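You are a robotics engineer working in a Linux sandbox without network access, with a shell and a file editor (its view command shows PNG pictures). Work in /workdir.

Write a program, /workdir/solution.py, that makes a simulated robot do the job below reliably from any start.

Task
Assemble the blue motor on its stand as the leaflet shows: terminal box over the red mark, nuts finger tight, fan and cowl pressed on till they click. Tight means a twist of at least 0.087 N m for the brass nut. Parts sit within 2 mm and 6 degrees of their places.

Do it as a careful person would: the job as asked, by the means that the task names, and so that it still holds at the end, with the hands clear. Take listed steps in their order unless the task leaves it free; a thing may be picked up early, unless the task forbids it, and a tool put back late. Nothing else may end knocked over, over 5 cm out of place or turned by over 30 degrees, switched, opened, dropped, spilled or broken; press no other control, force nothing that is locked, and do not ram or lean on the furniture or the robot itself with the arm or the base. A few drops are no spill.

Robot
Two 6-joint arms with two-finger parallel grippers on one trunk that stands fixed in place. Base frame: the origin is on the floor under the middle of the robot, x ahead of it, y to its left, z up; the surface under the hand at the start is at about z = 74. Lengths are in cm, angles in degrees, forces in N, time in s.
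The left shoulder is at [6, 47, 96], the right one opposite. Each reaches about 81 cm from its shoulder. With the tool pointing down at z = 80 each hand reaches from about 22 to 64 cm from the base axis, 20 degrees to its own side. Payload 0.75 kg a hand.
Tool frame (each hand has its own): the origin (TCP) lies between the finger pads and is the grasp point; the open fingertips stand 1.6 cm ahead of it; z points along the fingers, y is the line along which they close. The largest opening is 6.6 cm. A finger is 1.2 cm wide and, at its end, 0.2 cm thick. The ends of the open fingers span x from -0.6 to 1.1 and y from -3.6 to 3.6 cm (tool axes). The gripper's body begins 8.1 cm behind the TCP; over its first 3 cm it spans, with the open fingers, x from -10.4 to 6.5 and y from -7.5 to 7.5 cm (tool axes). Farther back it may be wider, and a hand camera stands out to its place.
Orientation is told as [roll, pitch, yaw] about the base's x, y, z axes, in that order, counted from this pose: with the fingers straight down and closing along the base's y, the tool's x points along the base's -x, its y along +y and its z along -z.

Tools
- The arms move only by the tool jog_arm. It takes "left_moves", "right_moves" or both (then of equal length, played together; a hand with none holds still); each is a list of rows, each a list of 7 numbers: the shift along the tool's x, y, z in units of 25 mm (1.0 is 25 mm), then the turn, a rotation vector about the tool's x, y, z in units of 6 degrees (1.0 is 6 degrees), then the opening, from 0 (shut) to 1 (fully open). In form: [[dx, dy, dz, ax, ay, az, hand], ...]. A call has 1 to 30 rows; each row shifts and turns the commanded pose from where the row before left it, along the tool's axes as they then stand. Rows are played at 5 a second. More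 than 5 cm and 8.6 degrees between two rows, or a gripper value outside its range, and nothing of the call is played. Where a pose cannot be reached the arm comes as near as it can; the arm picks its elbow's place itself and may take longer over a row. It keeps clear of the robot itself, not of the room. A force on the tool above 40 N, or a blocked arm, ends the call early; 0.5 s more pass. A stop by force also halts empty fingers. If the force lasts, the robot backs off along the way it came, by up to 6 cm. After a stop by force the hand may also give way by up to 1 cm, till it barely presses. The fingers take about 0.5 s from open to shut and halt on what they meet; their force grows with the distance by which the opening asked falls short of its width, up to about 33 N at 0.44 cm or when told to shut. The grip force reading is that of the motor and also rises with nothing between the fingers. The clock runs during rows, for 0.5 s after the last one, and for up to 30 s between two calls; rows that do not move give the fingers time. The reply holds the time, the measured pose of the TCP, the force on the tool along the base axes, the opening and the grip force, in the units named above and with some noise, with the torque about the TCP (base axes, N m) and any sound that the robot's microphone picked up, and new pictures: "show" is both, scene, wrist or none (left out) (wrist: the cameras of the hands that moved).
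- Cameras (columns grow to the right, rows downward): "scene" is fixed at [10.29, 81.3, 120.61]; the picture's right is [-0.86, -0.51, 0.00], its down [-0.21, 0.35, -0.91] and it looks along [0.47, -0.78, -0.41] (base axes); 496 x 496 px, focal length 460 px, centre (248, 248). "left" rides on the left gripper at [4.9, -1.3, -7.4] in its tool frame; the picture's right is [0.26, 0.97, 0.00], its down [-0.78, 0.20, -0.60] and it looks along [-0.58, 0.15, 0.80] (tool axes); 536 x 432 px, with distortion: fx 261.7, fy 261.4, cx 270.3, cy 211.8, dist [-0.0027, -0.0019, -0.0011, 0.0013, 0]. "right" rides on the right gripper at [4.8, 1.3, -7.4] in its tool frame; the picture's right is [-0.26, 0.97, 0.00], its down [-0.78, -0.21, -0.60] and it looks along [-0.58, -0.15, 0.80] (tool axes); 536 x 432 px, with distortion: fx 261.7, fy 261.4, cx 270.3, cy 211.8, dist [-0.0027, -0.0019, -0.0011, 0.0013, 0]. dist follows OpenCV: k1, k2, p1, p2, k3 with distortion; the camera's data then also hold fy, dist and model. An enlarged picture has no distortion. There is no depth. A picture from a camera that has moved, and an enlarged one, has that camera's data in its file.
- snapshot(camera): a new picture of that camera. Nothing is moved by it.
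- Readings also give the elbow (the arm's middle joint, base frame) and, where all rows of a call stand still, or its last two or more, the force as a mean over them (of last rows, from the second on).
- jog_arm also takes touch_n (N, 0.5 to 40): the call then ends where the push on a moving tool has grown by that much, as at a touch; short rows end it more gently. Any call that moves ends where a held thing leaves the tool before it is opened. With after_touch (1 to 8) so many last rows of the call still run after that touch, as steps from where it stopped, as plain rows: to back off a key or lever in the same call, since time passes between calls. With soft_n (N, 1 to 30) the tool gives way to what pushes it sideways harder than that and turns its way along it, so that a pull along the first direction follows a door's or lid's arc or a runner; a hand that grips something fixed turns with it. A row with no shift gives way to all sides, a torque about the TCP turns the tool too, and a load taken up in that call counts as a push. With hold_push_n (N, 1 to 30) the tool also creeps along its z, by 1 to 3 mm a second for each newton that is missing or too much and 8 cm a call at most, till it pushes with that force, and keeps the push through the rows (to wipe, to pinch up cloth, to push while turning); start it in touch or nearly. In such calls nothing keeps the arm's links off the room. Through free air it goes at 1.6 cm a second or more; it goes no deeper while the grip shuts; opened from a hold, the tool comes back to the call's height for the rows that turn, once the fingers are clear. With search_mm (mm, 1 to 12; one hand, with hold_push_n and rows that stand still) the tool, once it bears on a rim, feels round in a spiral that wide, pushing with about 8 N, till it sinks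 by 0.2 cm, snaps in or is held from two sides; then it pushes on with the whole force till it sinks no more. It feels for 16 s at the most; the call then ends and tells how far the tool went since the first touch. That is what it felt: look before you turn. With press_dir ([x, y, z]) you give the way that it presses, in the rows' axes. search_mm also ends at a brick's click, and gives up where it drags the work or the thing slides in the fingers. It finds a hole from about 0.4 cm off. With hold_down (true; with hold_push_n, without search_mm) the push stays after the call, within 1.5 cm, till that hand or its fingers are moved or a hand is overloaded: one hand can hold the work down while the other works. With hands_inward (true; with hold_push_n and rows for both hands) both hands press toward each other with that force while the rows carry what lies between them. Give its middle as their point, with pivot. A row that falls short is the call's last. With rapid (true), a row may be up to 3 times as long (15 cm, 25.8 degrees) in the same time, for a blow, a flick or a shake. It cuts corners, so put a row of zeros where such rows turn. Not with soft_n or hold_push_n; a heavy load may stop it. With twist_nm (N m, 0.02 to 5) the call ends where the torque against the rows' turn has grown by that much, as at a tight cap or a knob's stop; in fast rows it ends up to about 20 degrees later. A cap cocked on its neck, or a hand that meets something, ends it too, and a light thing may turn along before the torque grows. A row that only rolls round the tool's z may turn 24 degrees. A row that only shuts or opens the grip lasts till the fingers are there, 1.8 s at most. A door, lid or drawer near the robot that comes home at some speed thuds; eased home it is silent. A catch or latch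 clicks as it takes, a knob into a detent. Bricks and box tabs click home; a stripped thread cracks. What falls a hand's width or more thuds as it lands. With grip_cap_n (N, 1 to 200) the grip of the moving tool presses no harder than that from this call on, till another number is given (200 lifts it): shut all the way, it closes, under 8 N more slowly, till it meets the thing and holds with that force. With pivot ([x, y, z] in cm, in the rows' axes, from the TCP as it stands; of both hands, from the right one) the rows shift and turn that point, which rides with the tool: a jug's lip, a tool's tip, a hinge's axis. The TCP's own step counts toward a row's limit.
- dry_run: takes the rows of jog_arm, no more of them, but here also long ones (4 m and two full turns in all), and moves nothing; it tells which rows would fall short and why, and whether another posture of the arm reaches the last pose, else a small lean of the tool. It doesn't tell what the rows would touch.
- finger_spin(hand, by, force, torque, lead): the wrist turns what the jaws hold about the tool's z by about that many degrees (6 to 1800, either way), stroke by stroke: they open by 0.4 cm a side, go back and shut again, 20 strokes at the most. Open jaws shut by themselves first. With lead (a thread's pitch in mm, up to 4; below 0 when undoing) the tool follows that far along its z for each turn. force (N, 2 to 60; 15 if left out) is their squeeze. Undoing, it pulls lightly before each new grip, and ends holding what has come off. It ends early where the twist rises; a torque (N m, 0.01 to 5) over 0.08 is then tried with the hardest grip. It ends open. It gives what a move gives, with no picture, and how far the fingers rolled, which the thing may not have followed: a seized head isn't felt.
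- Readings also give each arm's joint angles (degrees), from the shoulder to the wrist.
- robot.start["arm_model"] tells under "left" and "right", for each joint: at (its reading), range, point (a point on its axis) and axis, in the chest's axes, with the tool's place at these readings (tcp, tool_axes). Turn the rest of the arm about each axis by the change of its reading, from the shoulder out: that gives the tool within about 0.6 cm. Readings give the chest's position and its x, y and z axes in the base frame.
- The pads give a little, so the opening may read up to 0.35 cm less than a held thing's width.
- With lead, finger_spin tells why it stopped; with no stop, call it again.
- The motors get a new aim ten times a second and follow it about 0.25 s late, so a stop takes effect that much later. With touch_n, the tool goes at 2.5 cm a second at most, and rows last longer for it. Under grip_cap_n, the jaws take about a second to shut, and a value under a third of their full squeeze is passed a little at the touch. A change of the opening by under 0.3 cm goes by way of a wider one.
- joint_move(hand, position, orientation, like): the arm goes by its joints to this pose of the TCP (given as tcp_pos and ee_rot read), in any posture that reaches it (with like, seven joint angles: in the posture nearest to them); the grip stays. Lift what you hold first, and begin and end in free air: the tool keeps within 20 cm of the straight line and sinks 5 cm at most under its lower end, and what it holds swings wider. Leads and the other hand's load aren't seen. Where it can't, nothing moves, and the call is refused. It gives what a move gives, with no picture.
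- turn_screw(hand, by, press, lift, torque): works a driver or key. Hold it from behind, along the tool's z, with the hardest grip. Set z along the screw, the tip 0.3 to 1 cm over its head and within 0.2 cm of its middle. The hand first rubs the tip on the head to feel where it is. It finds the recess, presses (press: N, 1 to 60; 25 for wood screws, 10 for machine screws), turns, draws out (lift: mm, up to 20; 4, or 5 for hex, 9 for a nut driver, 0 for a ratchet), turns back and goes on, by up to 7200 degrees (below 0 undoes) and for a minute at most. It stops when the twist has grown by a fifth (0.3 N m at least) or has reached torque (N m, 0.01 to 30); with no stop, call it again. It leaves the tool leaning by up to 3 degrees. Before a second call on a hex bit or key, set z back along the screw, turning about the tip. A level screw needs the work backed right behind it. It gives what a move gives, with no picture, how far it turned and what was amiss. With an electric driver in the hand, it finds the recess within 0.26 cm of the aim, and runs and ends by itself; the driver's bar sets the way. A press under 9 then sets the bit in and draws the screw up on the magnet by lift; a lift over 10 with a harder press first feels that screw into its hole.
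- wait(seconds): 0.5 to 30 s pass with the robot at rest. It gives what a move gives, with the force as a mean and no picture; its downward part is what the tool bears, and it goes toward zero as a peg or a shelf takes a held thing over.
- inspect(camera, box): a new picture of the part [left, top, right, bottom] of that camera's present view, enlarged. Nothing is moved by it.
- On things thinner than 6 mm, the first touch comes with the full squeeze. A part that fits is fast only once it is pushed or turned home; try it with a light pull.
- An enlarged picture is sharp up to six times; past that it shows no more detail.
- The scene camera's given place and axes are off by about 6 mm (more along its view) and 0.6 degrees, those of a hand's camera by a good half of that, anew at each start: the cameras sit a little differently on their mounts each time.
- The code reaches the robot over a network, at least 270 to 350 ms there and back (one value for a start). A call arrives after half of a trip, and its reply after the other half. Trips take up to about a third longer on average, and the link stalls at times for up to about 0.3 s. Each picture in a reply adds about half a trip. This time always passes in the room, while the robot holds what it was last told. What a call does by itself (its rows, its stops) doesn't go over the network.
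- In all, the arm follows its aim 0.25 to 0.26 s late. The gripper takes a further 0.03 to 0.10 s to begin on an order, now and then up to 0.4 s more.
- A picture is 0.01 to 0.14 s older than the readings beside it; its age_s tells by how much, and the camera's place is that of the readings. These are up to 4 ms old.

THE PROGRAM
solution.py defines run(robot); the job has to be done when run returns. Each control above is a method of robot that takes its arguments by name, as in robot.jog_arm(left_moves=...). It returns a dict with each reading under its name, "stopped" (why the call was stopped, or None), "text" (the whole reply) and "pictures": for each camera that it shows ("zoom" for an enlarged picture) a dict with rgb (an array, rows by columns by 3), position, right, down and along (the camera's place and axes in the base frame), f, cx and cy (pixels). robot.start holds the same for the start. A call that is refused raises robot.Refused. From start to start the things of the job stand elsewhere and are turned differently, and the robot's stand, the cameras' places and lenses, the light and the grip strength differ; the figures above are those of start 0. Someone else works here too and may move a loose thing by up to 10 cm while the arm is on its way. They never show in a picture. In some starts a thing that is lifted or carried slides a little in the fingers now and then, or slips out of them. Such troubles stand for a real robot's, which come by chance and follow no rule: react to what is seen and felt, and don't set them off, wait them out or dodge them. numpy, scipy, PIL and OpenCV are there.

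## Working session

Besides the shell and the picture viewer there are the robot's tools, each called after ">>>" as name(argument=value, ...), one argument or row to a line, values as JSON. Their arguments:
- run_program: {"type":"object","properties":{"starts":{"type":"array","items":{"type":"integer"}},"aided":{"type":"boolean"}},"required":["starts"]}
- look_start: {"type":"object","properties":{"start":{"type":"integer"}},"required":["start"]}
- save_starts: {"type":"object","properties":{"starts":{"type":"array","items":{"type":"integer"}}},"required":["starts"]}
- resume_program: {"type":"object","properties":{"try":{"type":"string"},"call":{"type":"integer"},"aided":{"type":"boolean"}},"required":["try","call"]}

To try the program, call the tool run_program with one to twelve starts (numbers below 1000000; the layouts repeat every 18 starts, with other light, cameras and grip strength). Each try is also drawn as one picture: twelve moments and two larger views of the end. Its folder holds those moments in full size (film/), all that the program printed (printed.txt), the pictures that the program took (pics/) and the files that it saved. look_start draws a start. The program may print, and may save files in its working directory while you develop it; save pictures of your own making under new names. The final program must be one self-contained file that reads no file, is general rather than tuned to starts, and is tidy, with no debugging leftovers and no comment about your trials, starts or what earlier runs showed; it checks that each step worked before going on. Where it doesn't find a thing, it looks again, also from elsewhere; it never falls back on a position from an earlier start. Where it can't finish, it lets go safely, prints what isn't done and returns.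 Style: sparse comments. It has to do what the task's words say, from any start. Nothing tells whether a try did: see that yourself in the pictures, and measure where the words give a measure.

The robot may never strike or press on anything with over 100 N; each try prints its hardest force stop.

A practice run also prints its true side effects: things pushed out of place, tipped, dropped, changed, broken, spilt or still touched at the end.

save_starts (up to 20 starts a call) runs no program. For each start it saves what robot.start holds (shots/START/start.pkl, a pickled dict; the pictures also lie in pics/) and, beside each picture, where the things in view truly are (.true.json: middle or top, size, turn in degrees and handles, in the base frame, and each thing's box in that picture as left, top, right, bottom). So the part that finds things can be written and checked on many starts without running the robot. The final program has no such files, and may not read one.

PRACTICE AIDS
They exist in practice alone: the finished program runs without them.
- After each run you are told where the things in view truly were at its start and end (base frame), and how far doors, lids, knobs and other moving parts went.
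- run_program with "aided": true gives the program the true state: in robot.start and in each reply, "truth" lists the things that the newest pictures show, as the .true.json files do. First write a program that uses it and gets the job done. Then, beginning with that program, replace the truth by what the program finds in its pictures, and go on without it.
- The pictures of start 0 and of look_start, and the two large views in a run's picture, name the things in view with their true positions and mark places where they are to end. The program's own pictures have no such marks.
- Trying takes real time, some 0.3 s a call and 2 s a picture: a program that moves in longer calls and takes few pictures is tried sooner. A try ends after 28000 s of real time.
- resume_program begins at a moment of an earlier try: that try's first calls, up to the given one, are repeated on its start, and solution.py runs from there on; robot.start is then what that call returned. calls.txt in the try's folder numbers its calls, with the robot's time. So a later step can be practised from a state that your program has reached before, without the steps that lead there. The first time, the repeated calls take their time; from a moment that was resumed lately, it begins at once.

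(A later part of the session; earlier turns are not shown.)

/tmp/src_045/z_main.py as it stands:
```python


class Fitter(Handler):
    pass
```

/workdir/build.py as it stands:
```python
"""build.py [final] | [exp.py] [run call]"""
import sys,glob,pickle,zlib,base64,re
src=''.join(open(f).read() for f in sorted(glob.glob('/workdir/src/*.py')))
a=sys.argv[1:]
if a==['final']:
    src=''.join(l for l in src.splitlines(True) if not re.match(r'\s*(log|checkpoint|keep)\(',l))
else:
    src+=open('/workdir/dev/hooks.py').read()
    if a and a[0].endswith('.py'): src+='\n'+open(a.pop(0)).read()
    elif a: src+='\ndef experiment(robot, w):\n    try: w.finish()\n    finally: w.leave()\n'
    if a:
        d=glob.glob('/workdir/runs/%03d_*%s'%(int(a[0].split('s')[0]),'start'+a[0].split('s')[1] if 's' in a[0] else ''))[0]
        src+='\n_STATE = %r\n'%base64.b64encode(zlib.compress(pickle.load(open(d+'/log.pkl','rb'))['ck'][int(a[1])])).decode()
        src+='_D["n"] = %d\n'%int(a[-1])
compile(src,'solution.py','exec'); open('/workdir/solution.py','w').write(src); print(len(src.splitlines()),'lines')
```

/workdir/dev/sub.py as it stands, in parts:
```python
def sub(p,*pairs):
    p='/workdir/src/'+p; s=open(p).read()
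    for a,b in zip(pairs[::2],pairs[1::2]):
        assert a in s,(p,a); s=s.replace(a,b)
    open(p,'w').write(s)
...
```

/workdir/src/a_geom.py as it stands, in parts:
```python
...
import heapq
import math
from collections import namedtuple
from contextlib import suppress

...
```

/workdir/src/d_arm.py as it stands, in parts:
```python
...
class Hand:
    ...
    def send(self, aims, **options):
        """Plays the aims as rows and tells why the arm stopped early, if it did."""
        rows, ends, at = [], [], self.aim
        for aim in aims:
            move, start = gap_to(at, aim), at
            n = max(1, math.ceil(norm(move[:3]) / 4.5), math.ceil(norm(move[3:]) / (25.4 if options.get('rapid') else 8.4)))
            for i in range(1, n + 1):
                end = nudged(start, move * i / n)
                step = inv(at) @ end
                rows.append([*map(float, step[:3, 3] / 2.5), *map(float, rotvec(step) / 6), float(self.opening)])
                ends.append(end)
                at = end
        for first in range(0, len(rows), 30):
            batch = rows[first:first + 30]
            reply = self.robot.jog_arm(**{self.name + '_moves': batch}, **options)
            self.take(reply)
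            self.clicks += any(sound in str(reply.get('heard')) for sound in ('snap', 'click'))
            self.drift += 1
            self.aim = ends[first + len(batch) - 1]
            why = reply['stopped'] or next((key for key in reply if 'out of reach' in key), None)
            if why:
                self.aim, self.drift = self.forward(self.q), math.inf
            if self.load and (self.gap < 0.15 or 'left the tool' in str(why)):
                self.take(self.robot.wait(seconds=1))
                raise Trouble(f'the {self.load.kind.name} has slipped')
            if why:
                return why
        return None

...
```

```bash
cd /workdir && cat src/i_pick.py src/z_main.py; cat dev/hooks.py
```

```text
# ---------------------------------------------------------------- taking and setting down

def resting(T, kind):
    """The pose in which a part comes to stand when it is let go on the bench at T."""
    return frame([*T[:2, 3], min(kind.levels)], rot_z(heading(T[:, 0])))


class Handler(Planner):
    """Picks things up, carries them and lets them down by touch."""

    def approach(self, hand, thing, grip, grasp):
        """Brings the open fingers round a thing, looking at it on the way."""
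        def target(rise):
            return shifted(self.pose(thing) @ grasp, UP * rise)

        before = self.middle(thing)
        top = carry(self.pose(thing), thing.kind.cloud)[:, 2].max()
        hover = top + 1.0 - carry(target(0), finger_points(grip.gap))[:, 2].min()
        hand.opening = 1.0
        level = max(OVERHEAD, top + 4)
        back = min(18, (target(0)[2, 3] - 1.5 - level) / target(0)[2, 2])
        lookout = hand.leaned_to_reach(target(0) @ frame(-UP * back))
        self.travel(self.use(hand), climb(hand, lookout, level, None)[-1])
        self.confirm(hand, thing, 1.2)
        if norm(self.middle(thing) - before) > 1.2:
            raise Trouble(f'the {thing.kind.name} has been moved')
        hand.opening = min(1.0, grip.gap / WIDEST)
        self.travel(hand, target(max(hover, 2)))
        self.confirm(hand, thing, 0.5)
        if norm(hand.home_in(TIP, target(0), 0.17 if thing.kind.span < 2 else 0.25, 1.5)) > 0.4:
            raise Trouble(f'the fingers do not get round the {thing.kind.name}')

    def grab(self, hand, thing, grip, grasp):
        self.approach(hand, thing, grip, grasp)
        pose = self.pose(thing)
        hand.set_gap(0)
        log('gap', hand.gap, 'for', grip.width)
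        if not grip.width - 0.5 < hand.gap < 1.05 * grip.width + 0.15:
            hand.set_gap(grip.gap)
            raise Trouble(f'the fingers missed the {thing.kind.name}')
        local = inv(hand.tool()) @ pose
        thing.anchor, thing.local = hand.name, shifted(local, [0, -carry(local, grip.point)[1], 0])
        hand.load, hand.grip = thing, grip

    def see_load(self, hand, point, radius):
        """Measures how the load sits in the fingers, and where the hand is over the motor. It may have slid or swung."""
        thing, held = hand.load, hand.load.local
        view, best = self.look(hand.name, point, radius), (0.45, held, None)
        lever = np.eye(6)
        lever[:3, 3:] = np.radians(np.cross(np.eye(3), held[:3, 3] - TIP)).T
        for loose, swung in ((0, 0), (1, 0), (1, 6), (1, -6)):
            thing.local = frame(TIP, rot_y(swung)) @ shifted(held, -TIP)
            thing.doubt = lever * np.square([0.3, 0.1, 0.3, 2, 5, 2] if loose else [0.08, 0.08, 0.06, 1.5, 2, 1.5]) @ lever.T
            accept = self.fit(view, [thing] + self.motor(), search=0.8 * loose)
            log('   load', loose, swung, thing.match, thing.tint, thing.seen)
            if thing.match - 0.05 * loose > best[0]:
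                best = (thing.match - 0.05 * loose, thing.local, accept)
        thing.match, thing.local, accept = best
        if not accept:
            keep(self, view, [thing] + self.motor(), 'LOAD')
            raise Trouble(f'the {thing.kind.name} is not seen in the fingers')
        accept()

    def take_up(self, hand, thing, grip, grasp):
        self.grab(hand, thing, grip, grasp)
        hand.line_to(shifted(hand.tool(), UP * 2.5))
        self.see_load(hand, self.middle(thing), thing.kind.span + 1)
        log('taken', gap_to(inv(grasp), thing.local), hand.force)

    def drag(self, hand, thing, grip, grasp, path):
        """Slides a thing along the bench through these poses."""
        self.grab(hand, thing, grip, grasp)
        hand.load, start, poses = None, hand.tool(), []
        held, z = inv(thing.local), start[2, 3] - 0.2
        for goal in (T @ held for T in path[1:]):
            way = gap_to(start, goal) * [1, 1, 0, 1, 1, 1]
            poses += [shifted(nudged(start, way * u), UP * (z - start[2, 3])) for u in (1 / 3, 2 / 3, 1)]
            start = goal
        hand.follow(poses)
        hand.load = thing
        self.release(hand, 'bench', resting(self.pose(thing), thing.kind))

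    def sink(self, hand, depth, push, steer=None):
        """Lets the load down by depth, or till it presses with that force or clicks home."""
        point, clicks = hand.load.local[:3, 3], hand.clicks
        floor, push = carry(hand.tool(), point)[2] - depth, push + 8 * weight_of(hand.load)
        for _ in range(25):
            at = carry(hand.tool(), point)
            left, missing = at[2] - floor, push - (hand.force[2] - hand.free)
            log('   sink', left, hand.force, at[:2] - (steer[:2] if steer is not None else 0))
            if left < 0.08 or missing < 0 or hand.clicks > clicks:
                break
            leg = np.clip(min(left, missing / 8), 0.2, 1.0 if steer is None else 0.3)
            if hand.slide(np.r_[np.zeros(2) if steer is None else 0.6 * (steer - at)[:2], -leg], 0.3):
                break

    def bring(self, hand, seat):
        """Holds the load just over the place where it first meets its guides; returns its turn there."""
        thing = hand.load
        room = Room(self, self.seat_pose(seat)[:3, 3], thing)
        cost, turn = self.best_turn(hand, seat, inv(thing.local), hand.grip.width + 0.4, room)
        log('bring', cost, turn)
        self.travel(hand, hand.leaned_to_reach(self.seat_pose(seat, turn, seat.entry + 2.3) @ inv(thing.local)))
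        for height, within, askew in ((1.1, 0.5, 0.7), (0.25, 0.1, 1.3))[:2 if seat.anchor == 'stand' else 1]:
            self.see_load(hand, self.seat_pose(seat, turn, seat.entry + 0.5)[:3, 3], thing.kind.radius + 3)
            hand.home_in(thing.local[:3, 3], self.seat_pose(seat, turn, seat.entry + height) @ inv(thing.local), within, askew)
        hand.free = hand.force[2]
        return turn

    def height_over(self, seat, thing):
        return (self.pose(thing) - self.seat_pose(seat))[2, 3]

    def release(self, hand, anchor, local):
        thing = hand.load
        if not thing.kind.weight:
            hand.follow([hand.tool()])
        hand.load = None
        hand.set_gap(hand.grip.width + 0.6)
        thing.anchor, thing.local, thing.doubt = anchor, local, None
        hand.line_to(shifted(hand.tool(), UP * 2.5))

    def set_down(self, hand, stop):
        self.bring(hand, stop)
        self.sink(hand, self.height_over(stop, hand.load) + 0.5, 3)
        self.release(hand, 'bench', resting(self.pose(hand.load), stop.kind))


# ---------------------------------------------------------------- turning nuts

PITCH = 0.1
NUT_PAD = np.array([0.25, 0, 1.58])


class Turner(Handler):
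    """Runs nuts down with the fingers, stroke by stroke."""

    def holds_fast(self, hand):
        """Tries the load with a light pull."""
        hand.follow([hand.tool()])
        before = hand.tool()
        hand.line_to(shifted(before, UP * 0.6), 0.2)
        risen = (hand.tool() - before)[2, 3]
        log('pull', risen, hand.force)
        hand.follow([before])
        return risen < 0.3

    def start_nut(self, hand, seat):
        """Presses the nut onto the rod's end and turns it till the thread has taken it."""
        axis = self.seat_pose(seat)[:3, 3]
        self.sink(hand, self.height_over(seat, hand.load) - 0.3, 5, axis)
        T, poses = shifted(hand.tool(), -UP * 0.3), []
        for angle in range(8, 121, 8):
            pose = frame(axis, rot_z(-angle)) @ shifted(T, -axis)
            if angle > 32 and not hand.reaches(pose):
                break
            poses.append(pose)
        hand.follow(poses)
        return self.holds_fast(hand)

    def longest_stroke(self, nut, point):
        """The hand, lean, middle yaw and angle of the longest stroke in which a nut can be turned."""
        room, strokes = Room(self, point, nut), []
        for hand, lean in ((hand, lean) for hand in self.hands.values() for lean in (0, 6, 12, 18, 24, 30, 36, 42)):
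            middle = heading(point - hand.shoulder)
            for half in range(0, 151, 30):
                poses = [frame(point, attitude(middle + side * (half + 4), lean)) @ frame(-NUT_PAD) for side in (-1, 1)]
                if not all(hand.reaches(T, 59) and room.tightness(T, 2.2) < math.inf for T in poses):
                    break
                if half:
                    strokes.append((math.log(half) - lean / 30, hand, lean, middle, 2 * half))
        if not strokes:
            raise Trouble('a nut cannot be reached for turning')
        return max(strokes, key=lambda stroke: stroke[0])[1:]

    def snug(self, hand):
        """Turns on slowly, and tells whether the twist rose well beyond finger tight."""
        firm = 0
        for _ in range(10):
            hand.slide(np.zeros(3), turn=-UP * (3.5 - 2 * firm), about=NUT_PAD)
            twist = hand.torque[2] - np.cross(hand.tool()[:3, :3] @ NUT_PAD / 100, hand.force)[2]
            log('   snug', twist, hand.torque, hand.gap)
            firm = firm + 1 if twist > 0.17 else 0
            if firm == 2:
                return True
        return False

    def tighten(self, nut, seat):
        point = self.seat_pose(seat, 0, 0.55)[:3, 3]
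        hand, lean, middle, stroke = self.longest_stroke(nut, point)
        log('stroke', hand.name, lean, stroke)
        point, trim = point + UP * lean / 250, np.zeros(3)

        def pose(yaw):
            return frame(point + trim, attitude(middle + yaw, lean)) @ frame(-NUT_PAD)

        def sweep(to, pace, **options):
            start = wrap(heading(hand.tool()[:, 1]) - 90 - middle)
            yaws = np.linspace(start, to, math.ceil(abs(to - start) / pace) + 1)[1:]
            return hand.follow([pose(yaw) for yaw in yaws], rapid=pace > 8, **options)

        hand.opening = 2.3 / WIDEST
        self.travel(self.use(hand), shifted(pose(0), UP * 2.5))
        self.fit(self.look(hand.name, point, 5), self.motor(), search=0.5)()
        hand.home_in(NUT_PAD, pose(0), 0.3, 1.5)
        left = 360 * seat.entry / PITCH
        while left > -1440:
            sweep(stroke / 2, 24 - lean / 3)
            off = point - carry(hand.tool(), NUT_PAD)
            trim += 0.6 * off
            if norm(off) > 0.3:
                hand.slide(off)
            hand.set_gap(0)
            stopped = sweep(-stroke / 2, 22 - lean / 3) if left > stroke + 400 else sweep(-stroke / 2, 8, twist_nm=0.13)
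            log('   turned', left, off, point - carry(hand.tool(), NUT_PAD), hand.gap, hand.torque, hand.force)
            left -= stroke
            tight = stopped and self.snug(hand)
            hand.set_gap(2.3)
            if tight:
                nut.local = frame(seat.point, rot_z(heading((inv(self.anchor('stand')) @ hand.tool())[:, 1])))
                hand.line_to(shifted(hand.tool(), UP * 2.5))
                return
        raise Trouble('a nut does not get tight')


# ---------------------------------------------------------------- the job

STEPS = [Seat(SPACER, 0, 0.87, 0.75), Seat(BEARING, 0.4, 0.47, 0.15), Seat(ROTOR, -3.4, 4.6), Seat(STATOR, 0, 8.05, 0.8),
         Seat(BEARING, 6.37, 3.73, 0.1), Seat(SHIELD, 6.38, 2.7),
         *[Seat(WASHER, 7.18, 0.87, 0.3, rod) for rod in RODS], *[Seat(NUT, 7.38, 0.64, 0.3, rod) for rod in RODS],
         Seat(FAN, 8.42, 1.7), Seat(COWL, 7.1, 1.7), Seat(CAPACITOR, 1.5, 2.0, 0, CUP)]


class Fitter(Turner):
    """Puts the parts on in the leaflet's order and checks each."""

    def insert(self, hand, seat):
        """Gets the load onto its guides and down to where it is let go; False if it sticks on the way."""
        thing, axis, clicks = hand.load, self.seat_pose(seat)[:3, 3], hand.clicks
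        self.sink(hand, self.height_over(seat, thing) - max(seat.entry - 0.3, seat.drop), 6, axis)
        for radius in (0.15, 0.25, 0.35, 0):
            self.sink(hand, self.height_over(seat, thing) - (seat.drop or -0.5), 11 if seat.kind in (FAN, COWL) else 7)
            if hand.clicks > clicks and seat.kind in (FAN, COWL):
                return True
            if self.height_over(seat, thing) < seat.drop + 0.4:
                self.see_load(hand, self.middle(thing), thing.kind.span + 2)
                log('down', self.height_over(seat, thing))
                if self.height_over(seat, thing) < seat.drop + 0.19 and (seat.kind not in (FAN, COWL) or self.holds_fast(hand)):
                    return True
            if radius:
                hand.stir(radius)
        return False

    def put_on(self, hand, seat):
        thing = hand.load
        for _ in range(3):
            turn = self.bring(hand, seat)
            checkpoint(self, 'hover')
            if self.start_nut(hand, seat) if seat.kind is NUT else self.insert(hand, seat):
                self.release(hand, 'stand', frame(seat.point + UP * seat.entry * (seat.kind is NUT), rot_z(turn)))
                return
            hand.line_to(shifted(hand.tool(), UP * (seat.entry + 2.3 - self.height_over(seat, thing))))
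        raise Trouble(f'the {seat.kind.name} does not go on')

    def sits(self, hand, thing, seat):
        """Looks whether a part sits in its seat. Returns where it is seen instead, if not; None if it is not seen."""
        home, others = thing.local, [t for t in self.motor() if t is not thing]
        view = self.look(hand.name, self.middle(thing), thing.kind.span + 2)
        thing.doubt = spread(0.08, 0.12, 1.5, 12 if seat.kind is NUT else 1)
        self.fit(view, [thing] + others)()
        log('SITS', seat.kind.name, thing.match, thing.tint, thing.seen, gap_to(home, thing.local))
        thing.local, thing.doubt = home @ frame(R=rot_z(gap_to(home, thing.local)[5])), None

    def carry_on(self, thing, seat):
        """Takes a thing one leg further on its way; returns the hand if that now holds it for its seat."""
        if thing.kind is STATOR:
            legs, in_way = self.sliding_plan(thing, seat)
            plan, path = legs[0]
            log('legs', [(p.hand.name, P[-1][:2, 3], round(heading(P[-1][:, 0]))) for p, P in legs], [t.kind.name for t in in_way])
            if in_way:
                thing, plan = in_way[0], self.aside(in_way[0], [T for _, poses in legs for T in poses])
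            elif len(legs) > 1:
                return self.drag(plan.hand, thing, plan.grip, plan.grasp, path)
        else:
            plan = self.plan(thing, seat)
        log('plan', thing.kind.name, plan.cost, plan.hand.name, angle_between(plan.grasp[:3, 2], -UP), plan.seat.point)
        self.take_up(plan.hand, thing, plan.grip, plan.grasp)
        return plan.hand if plan.seat is seat else self.set_down(plan.hand, plan.seat)

    def mount(self, seat):
        thing = self.occupant(seat)
        for _ in range(8):
            if not thing:
                hand = self.carry_on(self.loose(seat.kind), seat)
                if hand:
                    self.put_on(hand, seat)
                checkpoint(self, 'leg')
                thing = self.occupant(seat)
        if not thing:
            raise Trouble(f'the {seat.kind.name} does not get to the stand')
        if seat.kind is NUT:
            self.tighten(thing, seat)
        self.sits(self.hand_by(self.middle(thing)), thing, seat)

    def occupant(self, seat):
        return next((t for t in self.motor() if t.kind is seat.kind and norm(t.local[:3, 3] - seat.point) < 1), None)

    def hand_by(self, point):
        return min(self.hands.values(), key=lambda hand: norm(hand.tool()[:3, 3] - point))

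    def empty_hands(self):
        """Puts what a hand still holds on the bench, and notes where anything was lost."""
        for hand in self.hands.values():
            thing = hand.load
            if thing and hand.gap < 0.15:
                hand.load = None
                self.lose(thing)
            elif thing:
                self.set_down(hand, self.nearest_stop(hand))

    def finish(self):
        failures = 0
        while self.done < len(STEPS):
            checkpoint(self, f'step {self.done} {STEPS[self.done].kind.name}')
            try:
                self.empty_hands()
                self.mount(STEPS[self.done])
                self.done, failures = self.done + 1, 0
            except Trouble as trouble:
                log('TROUBLE', trouble)
                failures += 1
                if failures > 5:
                    raise

    def leave(self):
        with suppress(Trouble):
            self.empty_hands()
        for hand in self.hands.values():
            with suppress(Trouble):
                hand.load = None
                hand.set_gap(hand.gap + 0.8)
                self.park(hand)


def run(robot):
    fitter = Fitter(robot)
    try:
        fitter.find_stand()
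        fitter.survey()
        fitter.finish()
        print('The motor is assembled.')
    except Trouble as trouble:
        print(f'Stopped: {trouble}. Not done:', ', '.join(seat.kind.name for seat in STEPS[fitter.done:]))
    fitter.leave()


# ================================================================ DEV HOOKS
import pickle as _pk, time as _time, traceback as _tb, base64 as _b64, zlib as _zl
np.set_printoptions(precision=2, suppress=True, linewidth=200)
_D = dict(n=0, views=[], ov=[], ck={}, t0=_time.time(), clock=0, truth=None, moves=[])
def log(*a):
    with open('log.txt', 'a') as f:
        f.write('%d ' % _D['n'] + ' '.join(('%.2f' % x if isinstance(x, float) else str(x)) for x in a) + '\n')
class _Robot:
    def __init__(s, r): s._r = r; s.start = r.start; s.Refused = r.Refused
    def __getattr__(s, name):
        def call(**k):
            _D['n'] += 1; _D['last'] = name
            try: rep = getattr(s._r, name)(**k)
            except s.Refused as e:
                log('REFUSED', name, e); raise
            _D['clock'] = rep.get('clock', _D['clock']); _D['truth'] = rep.get('truth') or _D['truth']
            if 'left_tcp_pos' in rep:
                extra = [l for l in rep['text'].split('\n') if not l.startswith(('clock', 'left_', 'right_', 'chest', 'left joints allow', 'right joints allow', 'truth'))]
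                if extra: log('  !', name, ' / '.join(extra)[:400])
            return rep
        return call
def overlay(w, view, things, scale=1):
    im = cv2.resize(view.rgb, None, fx=scale, fy=scale, interpolation=cv2.INTER_CUBIC)
    into = inv(w.camera(view)); placed = [(t, into @ w.anchor(t.anchor, None, view.joints) @ t.local) for t in things]
    for k, (t, M) in enumerate(placed):
        rows, _ = view.edges_of(t.shape, M, [(o.shape, N) for o, N in placed if o is not t and o.kind])
        for a, b in np.rint((view.pixels(carry(M, rows[:, :3])) + .5) * scale - .5).astype(int):
            im[b:b + 2, a:a + 2] = (0, 255, 0) if k == 0 else (255, 0, 255)
    return im
def _GRIPS(): return [g for gs in GRIPS.values() for g in gs] + SLIDING_GRIPS
def _thing(t): return dict(t.__dict__, kind=t.kind and t.kind.name, shape=None)
def _state(w):
    return dict(x=w.x.copy(), cov=w.cov.copy(), stand_guess=w.stand_guess, things=[_thing(t) for t in w.things],
                hands={n: {k: (w.things.index(v) if isinstance(v, Thing) else _GRIPS().index(v) if isinstance(v, Grip) else v) for k, v in h.__dict__.items() if k not in ('robot', 'errors', 'heard')} for n, h in w.hands.items()},
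                rest={k: v for k, v in w.__dict__.items() if k not in ('robot', 'x', 'cov', 'hands', 'stand_guess', 'stand', 'things', 'lost_at')}, lost={k.name: v for k, v in w.lost_at.items()})
def mkthing(d):
    K = {k.name: k for k in globals().values() if isinstance(k, Kind)}
    t = Thing(K[d['kind']], d['anchor'], d['local']); t.__dict__.update({k: v for k, v in d.items() if k not in ('kind', 'shape')}); return t
def restore(cls, robot, s):
    w = cls.__new__(cls); w.robot = robot; w.x = s['x'].copy(); w.cov = s['cov'].copy(); w.stand_guess = s['stand_guess']
    w.stand = Thing(STAND, 'stand', np.eye(4)); w.things = [mkthing(d) for d in s['things']]; w.__dict__.update(s['rest']); w.hands = {}
    for n, d in s['hands'].items():
        h = w.hands[n] = Hand.__new__(Hand); h.__dict__.update(d); h.robot = robot; h.errors = w.x[SLOT[n]]; h.heard = ''
        if h.load is not None: h.load = w.things[h.load]
        h.grip = _GRIPS()[d['grip']] if d.get('grip') is not None else None; h.clicks = d.get('clicks', 0)
    w.lost_at = {k: s['lost'][k.name] for k in NEEDED if k.name in s.get('lost', {})}
    return w
def checkpoint(w, tag):
    if w.robot is None: return
    if _D.get('last') in ('inspect', 'snapshot'): w.robot.wait(seconds=0.5)
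    _D['ck'][_D['n']] = _pk.dumps(_state(w)); log('=== CK', tag, 'real', round(_time.time() - _D['t0']), 'cpu', round(_time.process_time()), 'clock', _D['clock'])
def _wrap(cls, name):
    def deco(f):
        old = getattr(cls, name); setattr(cls, name, lambda *a, **k: f(old, *a, **k))
    return deco
def install():
    @_wrap(World, 'view')
    def _(old, w, name, picture):
        v = old(w, name, picture); v.n = _D['n']
        _D['views'].append(dict(n=v.n, name=name, pic={k: x for k, x in picture.items() if k != 'rgb'}, state=_pk.dumps(_state(w)), truth=_D['truth']))
        return v
    @_wrap(World, 'fit')
    def _(old, w, view, things, *a, **k):
        acc = old(w, view, things, *a, **k)
        if _D.get('quiet'): return acc
        def accept():
            before = [w.pose(t) for t in things]; acc()
            txt = ' '.join('%s %.2f/%.2f' % (t.kind.name[:6] if t.kind else 'f', t.match, t.seen) for t in things if t.seen > 0.03 or t is things[0])
            log('  fit', view.name, txt, 'd', gap_to(before[0], w.pose(things[0])))
            keep(w, view, things, txt)
        return accept
    @_wrap(World, 'detect')
    def _(old, w, view, kind, *a, **k):
        _D['quiet'] = True; t0 = _time.time()
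        try: found = old(w, view, kind, *a, **k)
        finally: _D['quiet'] = False
        if found:
            log('  detect', kind.name, [(t.local[:3, 3].round(1).tolist(), round(t.match, 2)) for t in found], '%.1fs' % (_time.time() - t0))
            keep(w, view, found, 'det ' + kind.name)
        return found
    @_wrap(Hand, 'send')
    def _(old, h, aims, *a, **k):
        why = old(h, aims, *a, **k)
        with open('moves.txt', 'a') as f:
            f.write('%d %s rows %d tcp %s lag %s q %s gap %.2f F %s M %s %s\n' % (_D['n'], h.name[0], len(aims), h.tool()[:3, 3], h.inverse(h.aim) - h.q, h.q.round(0), h.gap, h.force.round(0), h.torque, why or ''))
        return why
def keep(w, view, things, txt=''):
    im = overlay(w, view, things); cv2.putText(im, '%d %s' % (view.n, txt), (3, 16), 0, 0.55, (255, 255, 0), 2)
    _D['ov'].append((view.n, txt, cv2.imencode('.jpg', im[..., ::-1], [1, 88])[1].tobytes()))
_run = globals().get('run')
def run(robot):
    install(); r = _Robot(robot)
    try:
        if 'experiment' in globals():
            w = None
            if _STATE:
                w = restore(Fitter, r, _pk.loads(_zl.decompress(_b64.b64decode(_STATE))))
                for h in w.hands.values(): h.take(robot.start)
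            experiment(r, w)
        else: _run(r)
    except Exception:
        log(_tb.format_exc()); print(_tb.format_exc()[-900:])
    finally:
        log('END real', round(_time.time() - _D['t0']), 'cpu', round(_time.process_time()), 'clock', _D['clock'])
        _pk.dump({k: _D[k] for k in ('views', 'ov', 'ck')}, open('log.pkl', 'wb'))
_STATE = None
```

```bash
cd /workdir && grep -h "heard" runs/04[45]*/log.txt | head -5; cat dev/lg.sh; python build.py; cat truth_all.txt | head -20
```

```text
607   ! jog_arm heard: snap
627   ! jog_arm heard: pop
698   ! jog_arm heard: snap
#!/bin/bash
# lg.sh RUN [from to] [all]
f=$(ls -d /workdir/runs/$(printf %03d ${1%%s*})_*$( [[ $1 == *s* ]] && echo start${1##*s}) | head -1)/log.txt
awk -v a=${2:-0} -v b=${3:-99999} '($1+0>=a && $1+0<=b) || $1+0==0' $f | if [ -z "$4" ]; then grep -v "   off\|   load\|   sink\|box \["; else cat; fi | sed 's/np.float64//g; s/array//g' | cut -c1-${W:-220}
1986 lines
--- 0 [35.87, 28.19, 103.5] [35.12, -3.14, 101.49] [0.01, -0.0, 96.0] [ 10.29  81.3  120.61] [ 0.4701 -0.7835 -0.4064] 459.7 261.7 (432, 536, 3) (496, 496, 3)
   rotor [72.8, 35.4, 76.0] [4.0, 4.0, 13.5] 0.0 90 [73.3, 78.7] 
   spacer ring [52.2, 39.9, 75.9] [2.5, 2.5, 0.4] -94.0 0 [75.7, 76.1] 
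   ball bearing [51.4, 33.9, 75.4] [2.6, 2.6, 0.8] -94.0 0 [75.0, 75.8] 
   ball bearing [50.9, 27.9, 75.4] [2.6, 2.6, 0.8] -94.0 0 [75.0, 75.8] 
   stator [64.6, -4.9, 77.3] [11.8, 10.6, 6.6] 96.0 0 [74.0, 80.6] 
   end shield [61.3, -21.4, 75.1] [8.9, 8.9, 2.1] -104.0 0 [74.0, 76.1] 
   run capacitor [48.5, 17.4, 76.6] [2.5, 2.5, 5.2] 70.0 0 [74.0, 79.2] 
   tie rod washer [56.1, 40.8, 76.0] [1.4, 1.4, 0.2] -94.0 0 [75.9, 76.1] 
   tie rod washer [55.7, 36.0, 76.0] [1.4, 1.4, 0.2] -94.0 0 [75.9, 76.1] 
   tie rod washer [55.4, 31.2, 76.0] [1.4, 1.4, 0.2] -94.0 0 [75.9, 76.1] 
   tie rod washer [55.0, 26.4, 76.0] [1.4, 1.4, 0.2] -94.0 0 [75.9, 76.1] 
   cooling fan [74.3, 40.4, 75.0] [6.8, 6.8, 2.1] -65.0 0 [74.0, 76.1] 
   fan cowl [48.4, -18.2, 76.1] [8.4, 8.4, 4.1] -112.0 0 [74.0, 78.1] 
   brass nut [48.2, 39.7, 75.5] [1.2, 1.4, 1.1] -107.0 0 [75.0, 76.1] 
   brass nut [46.3, 25.4, 75.5] [1.2, 1.4, 1.1] 108.0 0 [75.0, 76.1] 
   brass nut [47.1, 33.3, 75.5] [1.2, 1.4, 1.1] 111.0 0 [75.0, 76.1] 
--- 1 [44.37, 35.72, 100.77] [35.04, -3.39, 98.45] [0.0, 0.01, 96.01] [  5.49  87.99 109.19] [ 0.4487 -0.861  -0.2395] 591.7 261.7 (432, 536, 3) (496, 496, 3)
   rotor [56.7, 37.6, 76.0] [4.0, 4.0, 13.5] -174.0 90 [73.3, 78.7] 
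   spacer ring [32.7, 34.1, 75.9] [2.5, 2.5, 0.4] -88.0 0 [75.7, 76.1] 
```

```bash
cd /workdir && cat dev/sub.py && python - <<'E'
exec(open('/workdir/dev/sub.py').read())
sub('d_arm',"""            self.clicks += any(sound in str(reply.get('heard')) for sound in ('snap', 'click'))
""","""            self.clicks += len(re.findall('heard:.*(snap|click)', reply['text']))
""")
sub('a_geom',"import math\n","import math\nimport re\n")
E
python build.py
```

```text
def sub(p,*pairs):
    p='/workdir/src/'+p; s=open(p).read()
    for a,b in zip(pairs[::2],pairs[1::2]):
        assert a in s,(p,a); s=s.replace(a,b)
    open(p,'w').write(s)
def cut(p,a,b,new):
    p='/workdir/src/'+p; s=open(p).read(); i=s.index(a); j=s.index(b,i+1) if b else len(s)
    open(p,'w').write(s[:i]+new+s[j:])
1986 lines
Traceback (most recent call last):
  File "<stdin>", line 2, in <module>
  File "<string>", line 2, in sub
FileNotFoundError: [Errno 2] No such file or directory: '/workdir/src/d_arm'
```

```bash
cd /workdir && grep -n "heard\|^import re" src/*.py; ls runs | tail -2
python - <<'E'
exec(open('/workdir/dev/sub.py').read())
if 'import re\n' not in open('/workdir/src/a_geom.py').read():
    sub('d_arm.py',"""            self.clicks += any(sound in str(reply.get('heard')) for sound in ('snap', 'click'))
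""","""            self.clicks += len(re.findall('heard:.*(snap|click)', reply['text']))
""")
    sub('a_geom.py',"import math\n","import math\nimport re\n")
E
grep -n "heard\|^import re" src/*.py; python build.py
```

```text
src/d_arm.py:136:            self.clicks += any(sound in str(reply.get('heard')) for sound in ('snap', 'click'))
044_start4
045_start4
src/a_geom.py:4:import re
src/d_arm.py:136:            self.clicks += len(re.findall('heard:.*(snap|click)', reply['text']))
1987 lines
```

>>> run_program(
  starts=[5,7,2],
)

```text
start 5: the program ran to its end; ended at 1493 s after 816 calls; force stops 0; side effects: none; picture: runs/046_start5/film.png
truly, at the start (base frame, cm): rotor middle [61.3, 13.1, 80.7], turned 38.0 degrees; spacer ring middle [35.7, 32.0, 75.9], turned -79.0 degrees; ball bearing middle [36.4, 26.0, 75.4], turned -79.0 degrees; ball bearing middle [37.6, 20.1, 75.4], turned -79.0 degrees; stator middle [55.7, -8.8, 77.3], turned -154.0 degrees; end shield middle [55.4, -30.7, 75.1], turned 119.0 degrees; run capacitor middle [29.6, -7.2, 76.6], turned 4.0 degrees; tie rod washer middle [39.1, 33.9, 76.0], turned -79.0 degrees; tie rod washer middle [40.1, 29.2, 76.0], turned -79.0 degrees; tie rod washer middle [41.0, 24.5, 76.0], turned -79.0 degrees; tie rod washer middle [42.0, 19.8, 76.0], turned -79.0 degrees; cooling fan middle [54.1, 41.9, 75.0], turned -91.0 degrees; fan cowl middle [36.4, -22.3, 76.1], turned 93.0 degrees; brass nut middle [31.3, 32.3, 75.5], turned -79.0 degrees; brass nut middle [32.2, 27.6, 75.5], turned -62.0 degrees; brass nut middle [33.2, 22.9, 75.5], turned -45.0 degrees
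truly, at the end (base frame, cm): ball bearing middle [49.7, 7.9, 78.9], turned -90.0 degrees; ball bearing middle [49.7, 8.0, 84.9], turned -91.0 degrees; stator middle [48.8, 6.5, 81.4], turned -91.0 degrees; end shield middle [49.7, 8.0, 85.4], turned 180.0 degrees; run capacitor middle [29.6, -7.2, 76.6], turned 4.0 degrees; tie rod washer middle [45.9, 4.3, 85.4], turned -111.0 degrees; tie rod washer middle [46.0, 11.7, 85.4], turned -102.0 degrees; tie rod washer middle [53.3, 4.2, 85.4], turned -114.0 degrees; cooling fan middle [54.1, 41.9, 75.0], turned -91.0 degrees; fan cowl middle [36.4, -22.3, 76.1], turned 93.0 degrees; brass nut middle [32.4, 0.2, 74.5], turned -30.0 degrees; brass nut middle [33.2, 22.9, 75.5], turned -44.0 degrees; brass nut middle [45.9, 4.3, 86.0], turned -32.0 degrees; new brush unit middle [36.5, -48.8, 75.6], turned -82.0 degrees; new brush unit middle [36.5, -53.2, 75.6], turned -90.0 degrees; spares tray middle [36.6, -51.0, 74.4], turned -86.0 degrees
Stopped: the nut is not seen in the fingers. Not done: nut, nut, fan, cowl, capacitor

start 7: the program ran to its end; ended at 368 s after 170 calls; force stops 0; side effects: none; picture: runs/046_start7/film.png
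truly, at the start (base frame, cm): rotor middle [58.3, 12.1, 80.7], turned 136.0 degrees; spacer ring middle [37.8, 36.1, 75.9], turned -92.0 degrees; ball bearing middle [37.2, 30.2, 75.4], turned -92.0 degrees; ball bearing middle [36.9, 24.2, 75.4], turned -92.0 degrees; stator middle [48.4, -12.2, 77.3], turned -169.0 degrees; end shield middle [33.1, -8.7, 75.1], turned 6.0 degrees; run capacitor middle [31.0, 10.3, 76.6], turned 88.0 degrees; tie rod washer middle [41.7, 37.2, 76.0], turned -92.0 degrees; tie rod washer middle [41.5, 32.4, 76.0], turned -92.0 degrees; tie rod washer middle [41.3, 27.6, 76.0], turned -92.0 degrees; tie rod washer middle [41.1, 22.8, 76.0], turned -92.0 degrees; cooling fan middle [53.4, 37.5, 75.0], turned -94.0 degrees; fan cowl middle [40.6, -28.7, 76.1], turned 179.0 degrees; brass nut middle [33.7, 37.5, 75.5], turned -92.0 degrees; brass nut middle [34.1, 34.1, 75.5], turned -62.0 degrees; brass nut middle [33.3, 27.9, 75.5], turned -58.0 degrees
truly, at the end (base frame, cm): rotor middle [58.3, 12.1, 80.7], turned 136.0 degrees; spacer ring middle [36.8, -1.2, 74.2], turned -140.0 degrees; ball bearing middle [37.2, 30.2, 75.4], turned -92.0 degrees; ball bearing middle [36.9, 24.2, 75.4], turned -92.0 degrees; stator middle [48.4, -12.2, 77.3], turned -169.0 degrees; end shield middle [33.1, -8.7, 75.1], turned 6.0 degrees; run capacitor middle [31.0, 10.3, 76.6], turned 88.0 degrees; tie rod washer middle [41.7, 37.2, 76.0], turned -92.0 degrees; tie rod washer middle [41.5, 32.4, 76.0], turned -92.0 degrees; tie rod washer middle [41.3, 27.6, 76.0], turned -92.0 degrees; tie rod washer middle [41.1, 22.8, 76.0], turned -92.0 degrees; cooling fan middle [53.4, 37.5, 75.0], turned -94.0 degrees; fan cowl middle [40.6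, -28.7, 76.1], turned 179.0 degrees; brass nut middle [33.7, 37.5, 75.5], turned -92.0 degrees; brass nut middle [34.1, 34.1, 75.5], turned -62.0 degrees; brass nut middle [33.3, 27.9, 75.5], turned -58.0 degrees
Stopped: the spacer ring cannot be reached. Not done: spacer ring, bearing, rotor, stator, bearing, end shield, washer, washer, washer, washer, nut, nut, nut, nut, fan, cowl, capacitor

start 2: the program ran to its end; ended at 767 s after 301 calls; force stops 0; side effects: none; picture: runs/046_start2/film.png
truly, at the start (base frame, cm): rotor middle [61.2, 18.2, 80.7], turned 150.0 degrees; spacer ring middle [38.6, 44.7, 75.9], turned -94.0 degrees; ball bearing middle [37.9, 38.7, 75.4], turned -94.0 degrees; ball bearing middle [37.5, 32.7, 75.4], turned -94.0 degrees; stator middle [52.6, -5.6, 77.3], turned -154.0 degrees; end shield middle [34.8, 6.3, 75.1], turned 174.0 degrees; run capacitor middle [32.6, -9.1, 76.6], turned 153.0 degrees; tie rod washer middle [42.5, 45.7, 76.0], turned -94.0 degrees; tie rod washer middle [42.2, 40.9, 76.0], turned -94.0 degrees; tie rod washer middle [41.9, 36.1, 76.0], turned -94.0 degrees; tie rod washer middle [41.6, 31.3, 76.0], turned -94.0 degrees; cooling fan middle [54.5, 41.7, 75.0], turned -59.0 degrees; fan cowl middle [56.1, -22.9, 76.1], turned -41.0 degrees; brass nut middle [34.5, 46.2, 75.5], turned -94.0 degrees; brass nut middle [34.2, 41.4, 75.5], turned -77.0 degrees; brass nut middle [33.9, 36.6, 75.5], turned -60.0 degrees
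truly, at the end (base frame, cm): ball bearing middle [49.6, 13.0, 79.1], turned -81.0 degrees; ball bearing middle [37.5, 32.7, 75.4], turned -94.0 degrees; stator middle [52.6, -5.6, 77.3], turned -154.0 degrees; end shield middle [34.8, 6.3, 75.1], turned 174.0 degrees; run capacitor middle [32.6, -9.1, 76.6], turned 153.0 degrees; tie rod washer middle [42.5, 45.7, 76.0], turned -94.0 degrees; tie rod washer middle [42.2, 40.9, 76.0], turned -94.0 degrees; tie rod washer middle [41.9, 36.1, 76.0], turned -94.0 degrees; tie rod washer middle [41.6, 31.3, 76.0], turned -94.0 degrees; cooling fan middle [54.5, 41.7, 75.0], turned -59.0 degrees; fan cowl middle [56.1, -22.9, 76.1], turned -41.0 degrees; brass nut middle [34.5, 46.2, 75.5], turned -94.0 degrees; brass nut middle [34.2, 41.4, 75.5], turned -77.0 degrees; brass nut middle [33.9, 36.6, 75.5], turned -60.0 degrees; brass nut middle [33.6, 31.8, 75.5], turned -43.0 degrees; new brush unit middle [36.5, -43.8, 75.6], turned -82.0 degrees
Stopped: the rotor was not found. Not done: rotor, stator, bearing, end shield, washer, washer, washer, washer, nut, nut, nut, nut, fan, cowl, capacitor
```

```bash
cd /workdir; ls runs | tail -3; tail -n 1 runs/04[6-8]*/log.txt
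```

```text
046_start2
046_start5
046_start7
==> runs/046_start2/log.txt <==
301 END real 587 cpu 176 clock 766.70

==> runs/046_start5/log.txt <==
816 END real 1742 cpu 73 clock 1492.40

==> runs/046_start7/log.txt <==
170 END real 294 cpu 67 clock 367.90
```

```bash
cd /workdir; grep "CK\|TROUBLE\|SITS\|plan\|stroke\|legs\|  !" runs/046_start5/log.txt | sed 's/np.float64//g; s/array//g' | cut -c1-170
```

```text
53 === CK step 0 spacer ring real 80 cpu 23 clock 107.00
53 plan spacer ring 3.27 left 4.00 [0. 0. 0.]
76 === CK hover real 107 cpu 24 clock 147.10
85 === CK leg real 116 cpu 24 clock 160.40
86 SITS spacer ring 0.95 0.98 0.67 [ 0.    0.04 -0.08 -0.18  0.36  0.  ]
87 === CK step 1 bearing real 117 cpu 25 clock 162.20
87 plan bearing 4.48 left 4.00 [0.  0.  0.4]
108 === CK hover real 138 cpu 26 clock 199.10
133 === CK hover real 182 cpu 28 clock 245.10
156 === CK hover real 223 cpu 30 clock 290.00
163 === CK leg real 231 cpu 30 clock 300.60
164 SITS bearing 0.96 0.98 0.94 [-0.02  0.05  0.08 -0.11 -0.08 -0.  ]
165 === CK step 2 rotor real 233 cpu 31 clock 302.40
165 plan rotor 4.55 left 25.00 [ 0.   0.  -3.4]
176 TROUBLE the fingers missed the rotor
176 === CK step 2 rotor real 242 cpu 31 clock 322.00
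176 plan rotor 4.55 left 25.00 [ 0.   0.  -3.4]
188 TROUBLE the fingers missed the rotor
188 === CK step 2 rotor real 252 cpu 31 clock 342.20
188 plan rotor 4.55 left 25.00 [ 0.   0.  -3.4]
214 TROUBLE the rotor is not seen in the fingers
215 === CK step 2 rotor real 286 cpu 32 clock 395.10
224 plan rotor 1.86 left 8.00 [ 0.   0.  -3.4]
236 TROUBLE the fingers missed the rotor
236 === CK step 2 rotor real 307 cpu 33 clock 436.00
236 plan rotor 1.85 left 8.00 [ 0.   0.  -3.4]
256 === CK hover real 328 cpu 35 clock 471.50
268 === CK leg real 345 cpu 35 clock 491.30
269 SITS rotor 0.66 0.66 1.00 [-0.04  0.1  -0.03 -0.12  0.01 -0.  ]
270 === CK step 3 stator real 346 cpu 35 clock 493.20
270 legs [('right', ([33.88,  4.9 ]), -169), ('left', ([33.88,  4.9 ]), -169)] []
286 === CK leg real 373 cpu 39 clock 539.00
286 legs [('left', ([33.46,  5.52]), -169)] []
286 plan stator 0.00 left 19.64 [0. 0. 0.]
307 === CK hover real 401 cpu 43 clock 584.60
321 === CK leg real 428 cpu 43 clock 607.70
322 SITS stator 0.75 0.88 0.71 [ 0.01 -0.03 -0.02  0.11  0.33 -0.16]
323 === CK step 4 bearing real 429 cpu 43 clock 609.60
323 plan bearing 3.95 left 8.00 [0.   0.   6.37]
343 === CK hover real 454 cpu 45 clock 642.50
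354 === CK leg real 472 cpu 46 clock 659.60
355 SITS bearing 0.95 0.76 0.76 [-0.03  0.08  0.01  0.28  0.63 -0.  ]
356 === CK step 5 end shield real 473 cpu 46 clock 661.50
356 plan end shield 4.28 right 0.00 [34.77  0.   74.13]
388 === CK leg real 509 cpu 48 clock 719.60
388 plan end shield 1.67 left 8.00 [0.   0.   6.38]
412 === CK hover real 541 cpu 50 clock 763.60
422 === CK leg real 565 cpu 50 clock 779.10
423 SITS end shield 0.60 0.99 0.78 [ 0.01  0.02  0.06 -1.55 -1.08  0.08]
424 === CK step 6 washer real 567 cpu 51 clock 781.00
424 plan washer 2.38 left 8.00 [3.68 3.68 7.18]
443 === CK hover real 590 cpu 52 clock 814.50
451 === CK leg real 606 cpu 53 clock 826.60
452 SITS washer 0.89 0.97 0.90 [ 0.03  0.02  0.04  0.74  0.24 -0.  ]
453 === CK step 7 washer real 607 cpu 53 clock 828.60
453 plan washer 3.02 left 8.00 [-3.68 -3.68  7.18]
475 === CK hover real 634 cpu 55 clock 868.40
483 === CK leg real 652 cpu 56 clock 880.60
484 SITS washer 0.79 0.98 0.90 [ 0.04 -0.02 -0.02  0.3   0.25 -0.  ]
485 === CK step 8 washer real 654 cpu 56 clock 882.50
485 plan washer 0.59 left 0.00 [ 3.68 -3.68  7.18]
504 === CK hover real 677 cpu 57 clock 913.90
512 === CK leg real 692 cpu 58 clock 925.60
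513 SITS washer 0.81 0.98 0.90 [ 0.03 -0.04  0.01 -0.07  0.39  0.  ]
514 === CK step 9 washer real 693 cpu 58 clock 927.50
514 plan washer 5.95 left 20.00 [-3.68  3.68  7.18]
541 === CK hover real 721 cpu 60 clock 973.10
551 === CK leg real 755 cpu 60 clock 988.00
552 SITS washer 0.21 0.62 0.84 [-0.01  0.04 -0.01 -1.17 -1.46 -0.  ]
553 === CK step 10 nut real 757 cpu 60 clock 989.90
553 plan nut 3.53 left 8.00 [3.68 3.68 7.38]
573 === CK hover real 787 cpu 63 clock 1025.90
581 === CK leg real 813 cpu 63 clock 1039.70
581 stroke left 12 120
657   ! jog_arm stopped in row 3 (left hand): the torque grew by the amount asked; the commanded pose is now the measured one
664 SITS nut 0.91 0.98 1.00 [ 0.02  0.    0.09 -0.33  0.75  6.37]
665 === CK step 11 nut real 1113 cpu 64 clock 1210.10
665 plan nut 4.92 left 8.00 [-3.68 -3.68  7.38]
688 === CK hover real 1174 cpu 66 clock 1251.50
697 === CK leg real 1232 cpu 66 clock 1266.50
697 stroke left 12 120
775   ! jog_arm stopped in row 3 (left hand): the torque grew by the amount asked; the commanded pose is now the measured one
781 SITS nut 0.92 0.98 1.00 [-0.06 -0.04  0.05 -0.63 -0.02  4.15]
782 === CK step 12 nut real 1684 cpu 67 clock 1433.50
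782 plan nut 1.95 left 0.00 [ 3.68 -3.68  7.38]
796 TROUBLE the nut is not seen in the fingers
797 === CK step 12 nut real 1708 cpu 69 clock 1461.70
799 TROUBLE the nut is not seen in the fingers
800 === CK step 12 nut real 1714 cpu 70 clock 1468.20
802 TROUBLE the nut is not seen in the fingers
803 === CK step 12 nut real 1718 cpu 70 clock 1472.00
805 TROUBLE the nut is not seen in the fingers
806 === CK step 12 nut real 1722 cpu 71 clock 1475.50
808 TROUBLE the nut is not seen in the fingers
809 === CK step 12 nut real 1726 cpu 71 clock 1479.00
811 TROUBLE the nut is not seen in the fingers
```

```bash
cd /workdir && W=200 dev/lg.sh 46s7 40 999 | cut -c1-200
```

```text
40   detect wooden block [([58.2, 22.8, 74.0], 0.76)] 0.8s
42   detect capacitor [([30.6, 10.3, 74.0], 0.85)] 0.1s
42   detect bearing [([36.5, 24.2, 74.9], 0.94)] 0.2s
44   detect fan [([52.9, 37.3, 74.0], 0.87)] 0.2s
46   detect rotor [([57.8, 12.0, 74.0], 0.7)] 0.2s
46   detect bearing [([36.7, 30.1, 75.0], 0.96), ([36.4, 24.1, 75.0], 0.93)] 0.1s
46   detect spacer ring [([37.4, 36.0, 75.6], 0.81)] 0.1s
48   detect nut [([32.8, 27.9, 75.0], 0.91), ([33.0, 30.8, 75.0], 0.87)] 0.1s
48   detect washer [([40.8, 27.6, 75.9], 0.86), ([40.6, 22.8, 75.9], 0.84), ([41.0, 32.3, 75.9], 0.84)] 0.2s
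49   detect nut [([32.8, 27.9, 75.0], 0.89), ([33.0, 30.8, 75.0], 0.87), ([33.2, 37.5, 75.0], 0.83), ([33.7, 34.0, 75.0], 0.78)] 0.2s
49   detect washer [([40.8, 27.6, 75.9], 0.86), ([40.6, 22.8, 75.9], 0.84), ([41.0, 32.3, 75.9], 0.82), ([41.2, 37.1, 75.9], 0.79)] 0.2s
52 edge 0.27 22.80
52 lacking []
53 === CK step 0 spacer ring real 82 cpu 23 clock 109.90
53 plan spacer ring 2.35 left 0.00 [0. 0. 0.]
55   fit left spacer 0.98/1.00 d [ 0.   -0.02 -0.02 -0.02  0.06  0.01]
57   fit left spacer 0.64/1.00 d [ 0.08  0.08  0.   -0.04  0.2  -0.03]
61 gap 2.38 for 2.50
63   fit left spacer 0.76/0.79 d [-0.02  0.04  0.06 -1.28 -1.11  0.01]
63 taken [-0.09  0.04 -0.1   1.12 -1.08  0.4 ] [ 1.  -0.5 -5.8]
63 bring 3.07 150
65   fit left spacer 0.75/0.80 stand 0.67/0.35 d [-0.07 -0.02  0.    0.87 -0.58 -0.07]
67   fit left spacer 0.80/0.78 stand 0.66/0.34 d [ 0.    0.    0.02  1.13  0.41 -0.03]
74 === CK hover real 106 cpu 24 clock 147.80
80   fit left spacer 0.79/0.77 stand 0.49/0.18 d [-0.05  0.04  0.03 -0.9   0.13  0.03]
80 down 1.09
84   fit left spacer 0.79/0.78 stand 0.54/0.18 d [-0.01  0.    0.01 -0.15  0.46 -0.02]
84 down 1.11
87   fit left spacer 0.78/0.78 stand 0.55/0.19 d [-0.   -0.01 -0.02 -0.49 -1.19  0.05]
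87 down 1.09
89   fit left spacer 0.81/0.78 stand 0.56/0.19 d [ 0.01 -0.01 -0.03 -0.07 -0.59  0.04]
89 down 1.06
90 bring 3.69 105
94   fit left spacer 0.82/0.80 stand 0.64/0.31 d [-0.06  0.04 -0.05  2.03  0.04 -0.03]
96   fit left spacer 0.88/0.78 stand 0.59/0.27 d [ 0.01 -0.01  0.02  0.4  -0.46 -0.06]
105 === CK hover real 151 cpu 26 clock 206.20
113   fit left spacer 0.86/0.78 stand 0.51/0.18 d [-0.    0.01  0.02  0.22  0.05  0.03]
113 down 1.03
116   fit left spacer 0.85/0.78 stand 0.55/0.18 d [-0.    0.01  0.01  0.37  0.04  0.02]
116 down 1.05
118   fit left spacer 0.84/0.77 stand 0.40/0.18 d [-0.01  0.01  0.01  0.21 -0.21  0.01]
118 down 1.05
120   fit left spacer 0.88/0.77 stand 0.41/0.18 d [-0.    0.   -0.    0.15 -0.    0.  ]
120 down 1.06
121 bring inf 150
125   fit left spacer 0.79/0.78 stand 0.64/0.36 d [-0.07  0.02 -0.01 -0.78 -1.2  -0.  ]
127   fit left spacer 0.82/0.78 stand 0.60/0.34 d [ 0.02 -0.   -0.02  0.81  0.59  0.  ]
129 === CK hover real 190 cpu 28 clock 253.50
137   fit left spacer 0.79/0.77 stand 0.46/0.19 d [ 0.01 -0.   -0.03 -1.67 -1.29  0.01]
137 down 1.06
141   fit left spacer 0.79/0.78 stand 0.53/0.19 d [ 0.01 -0.01 -0.02 -0.6  -0.11 -0.03]
141 down 1.02
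143   fit left spacer 0.82/0.78 stand 0.55/0.19 d [ 0.01 -0.01 -0.02 -0.34 -0.14 -0.02]
143 down 1.02
145   fit left spacer 0.81/0.79 stand 0.54/0.19 d [ 0.01 -0.01 -0.01 -0.24 -0.03 -0.02]
145 down 1.01
146 TROUBLE the spacer ring does not go on
146 === CK step 0 spacer ring real 222 cpu 29 clock 289.50
146 bring 1.65 315
148   fit left spacer 0.84/0.79 d [ 0.   -0.01 -0.02  1.14  0.37 -0.  ]
156 plan spacer ring 4.35 left 0.00 [0. 0. 0.]
160   fit left spacer 0.83/1.00 d [-0.07  0.03 -0.02 -0.01 -0.03  0.14]
162 TROUBLE the spacer ring is no longer where it was
163 === CK step 0 spacer ring real 239 cpu 30 clock 318.20
166   detect spacer ring [([36.4, -1.2, 73.9], 0.98)] 0.1s
166 TROUBLE the spacer ring cannot be reached
167 === CK step 0 spacer ring real 254 cpu 38 clock 332.30
167 TROUBLE the spacer ring cannot be reached
167 === CK step 0 spacer ring real 264 cpu 48 clock 332.30
167 TROUBLE the spacer ring cannot be reached
167 === CK step 0 spacer ring real 273 cpu 57 clock 332.30
167 TROUBLE the spacer ring cannot be reached
170 END real 294 cpu 67 clock 367.90
```

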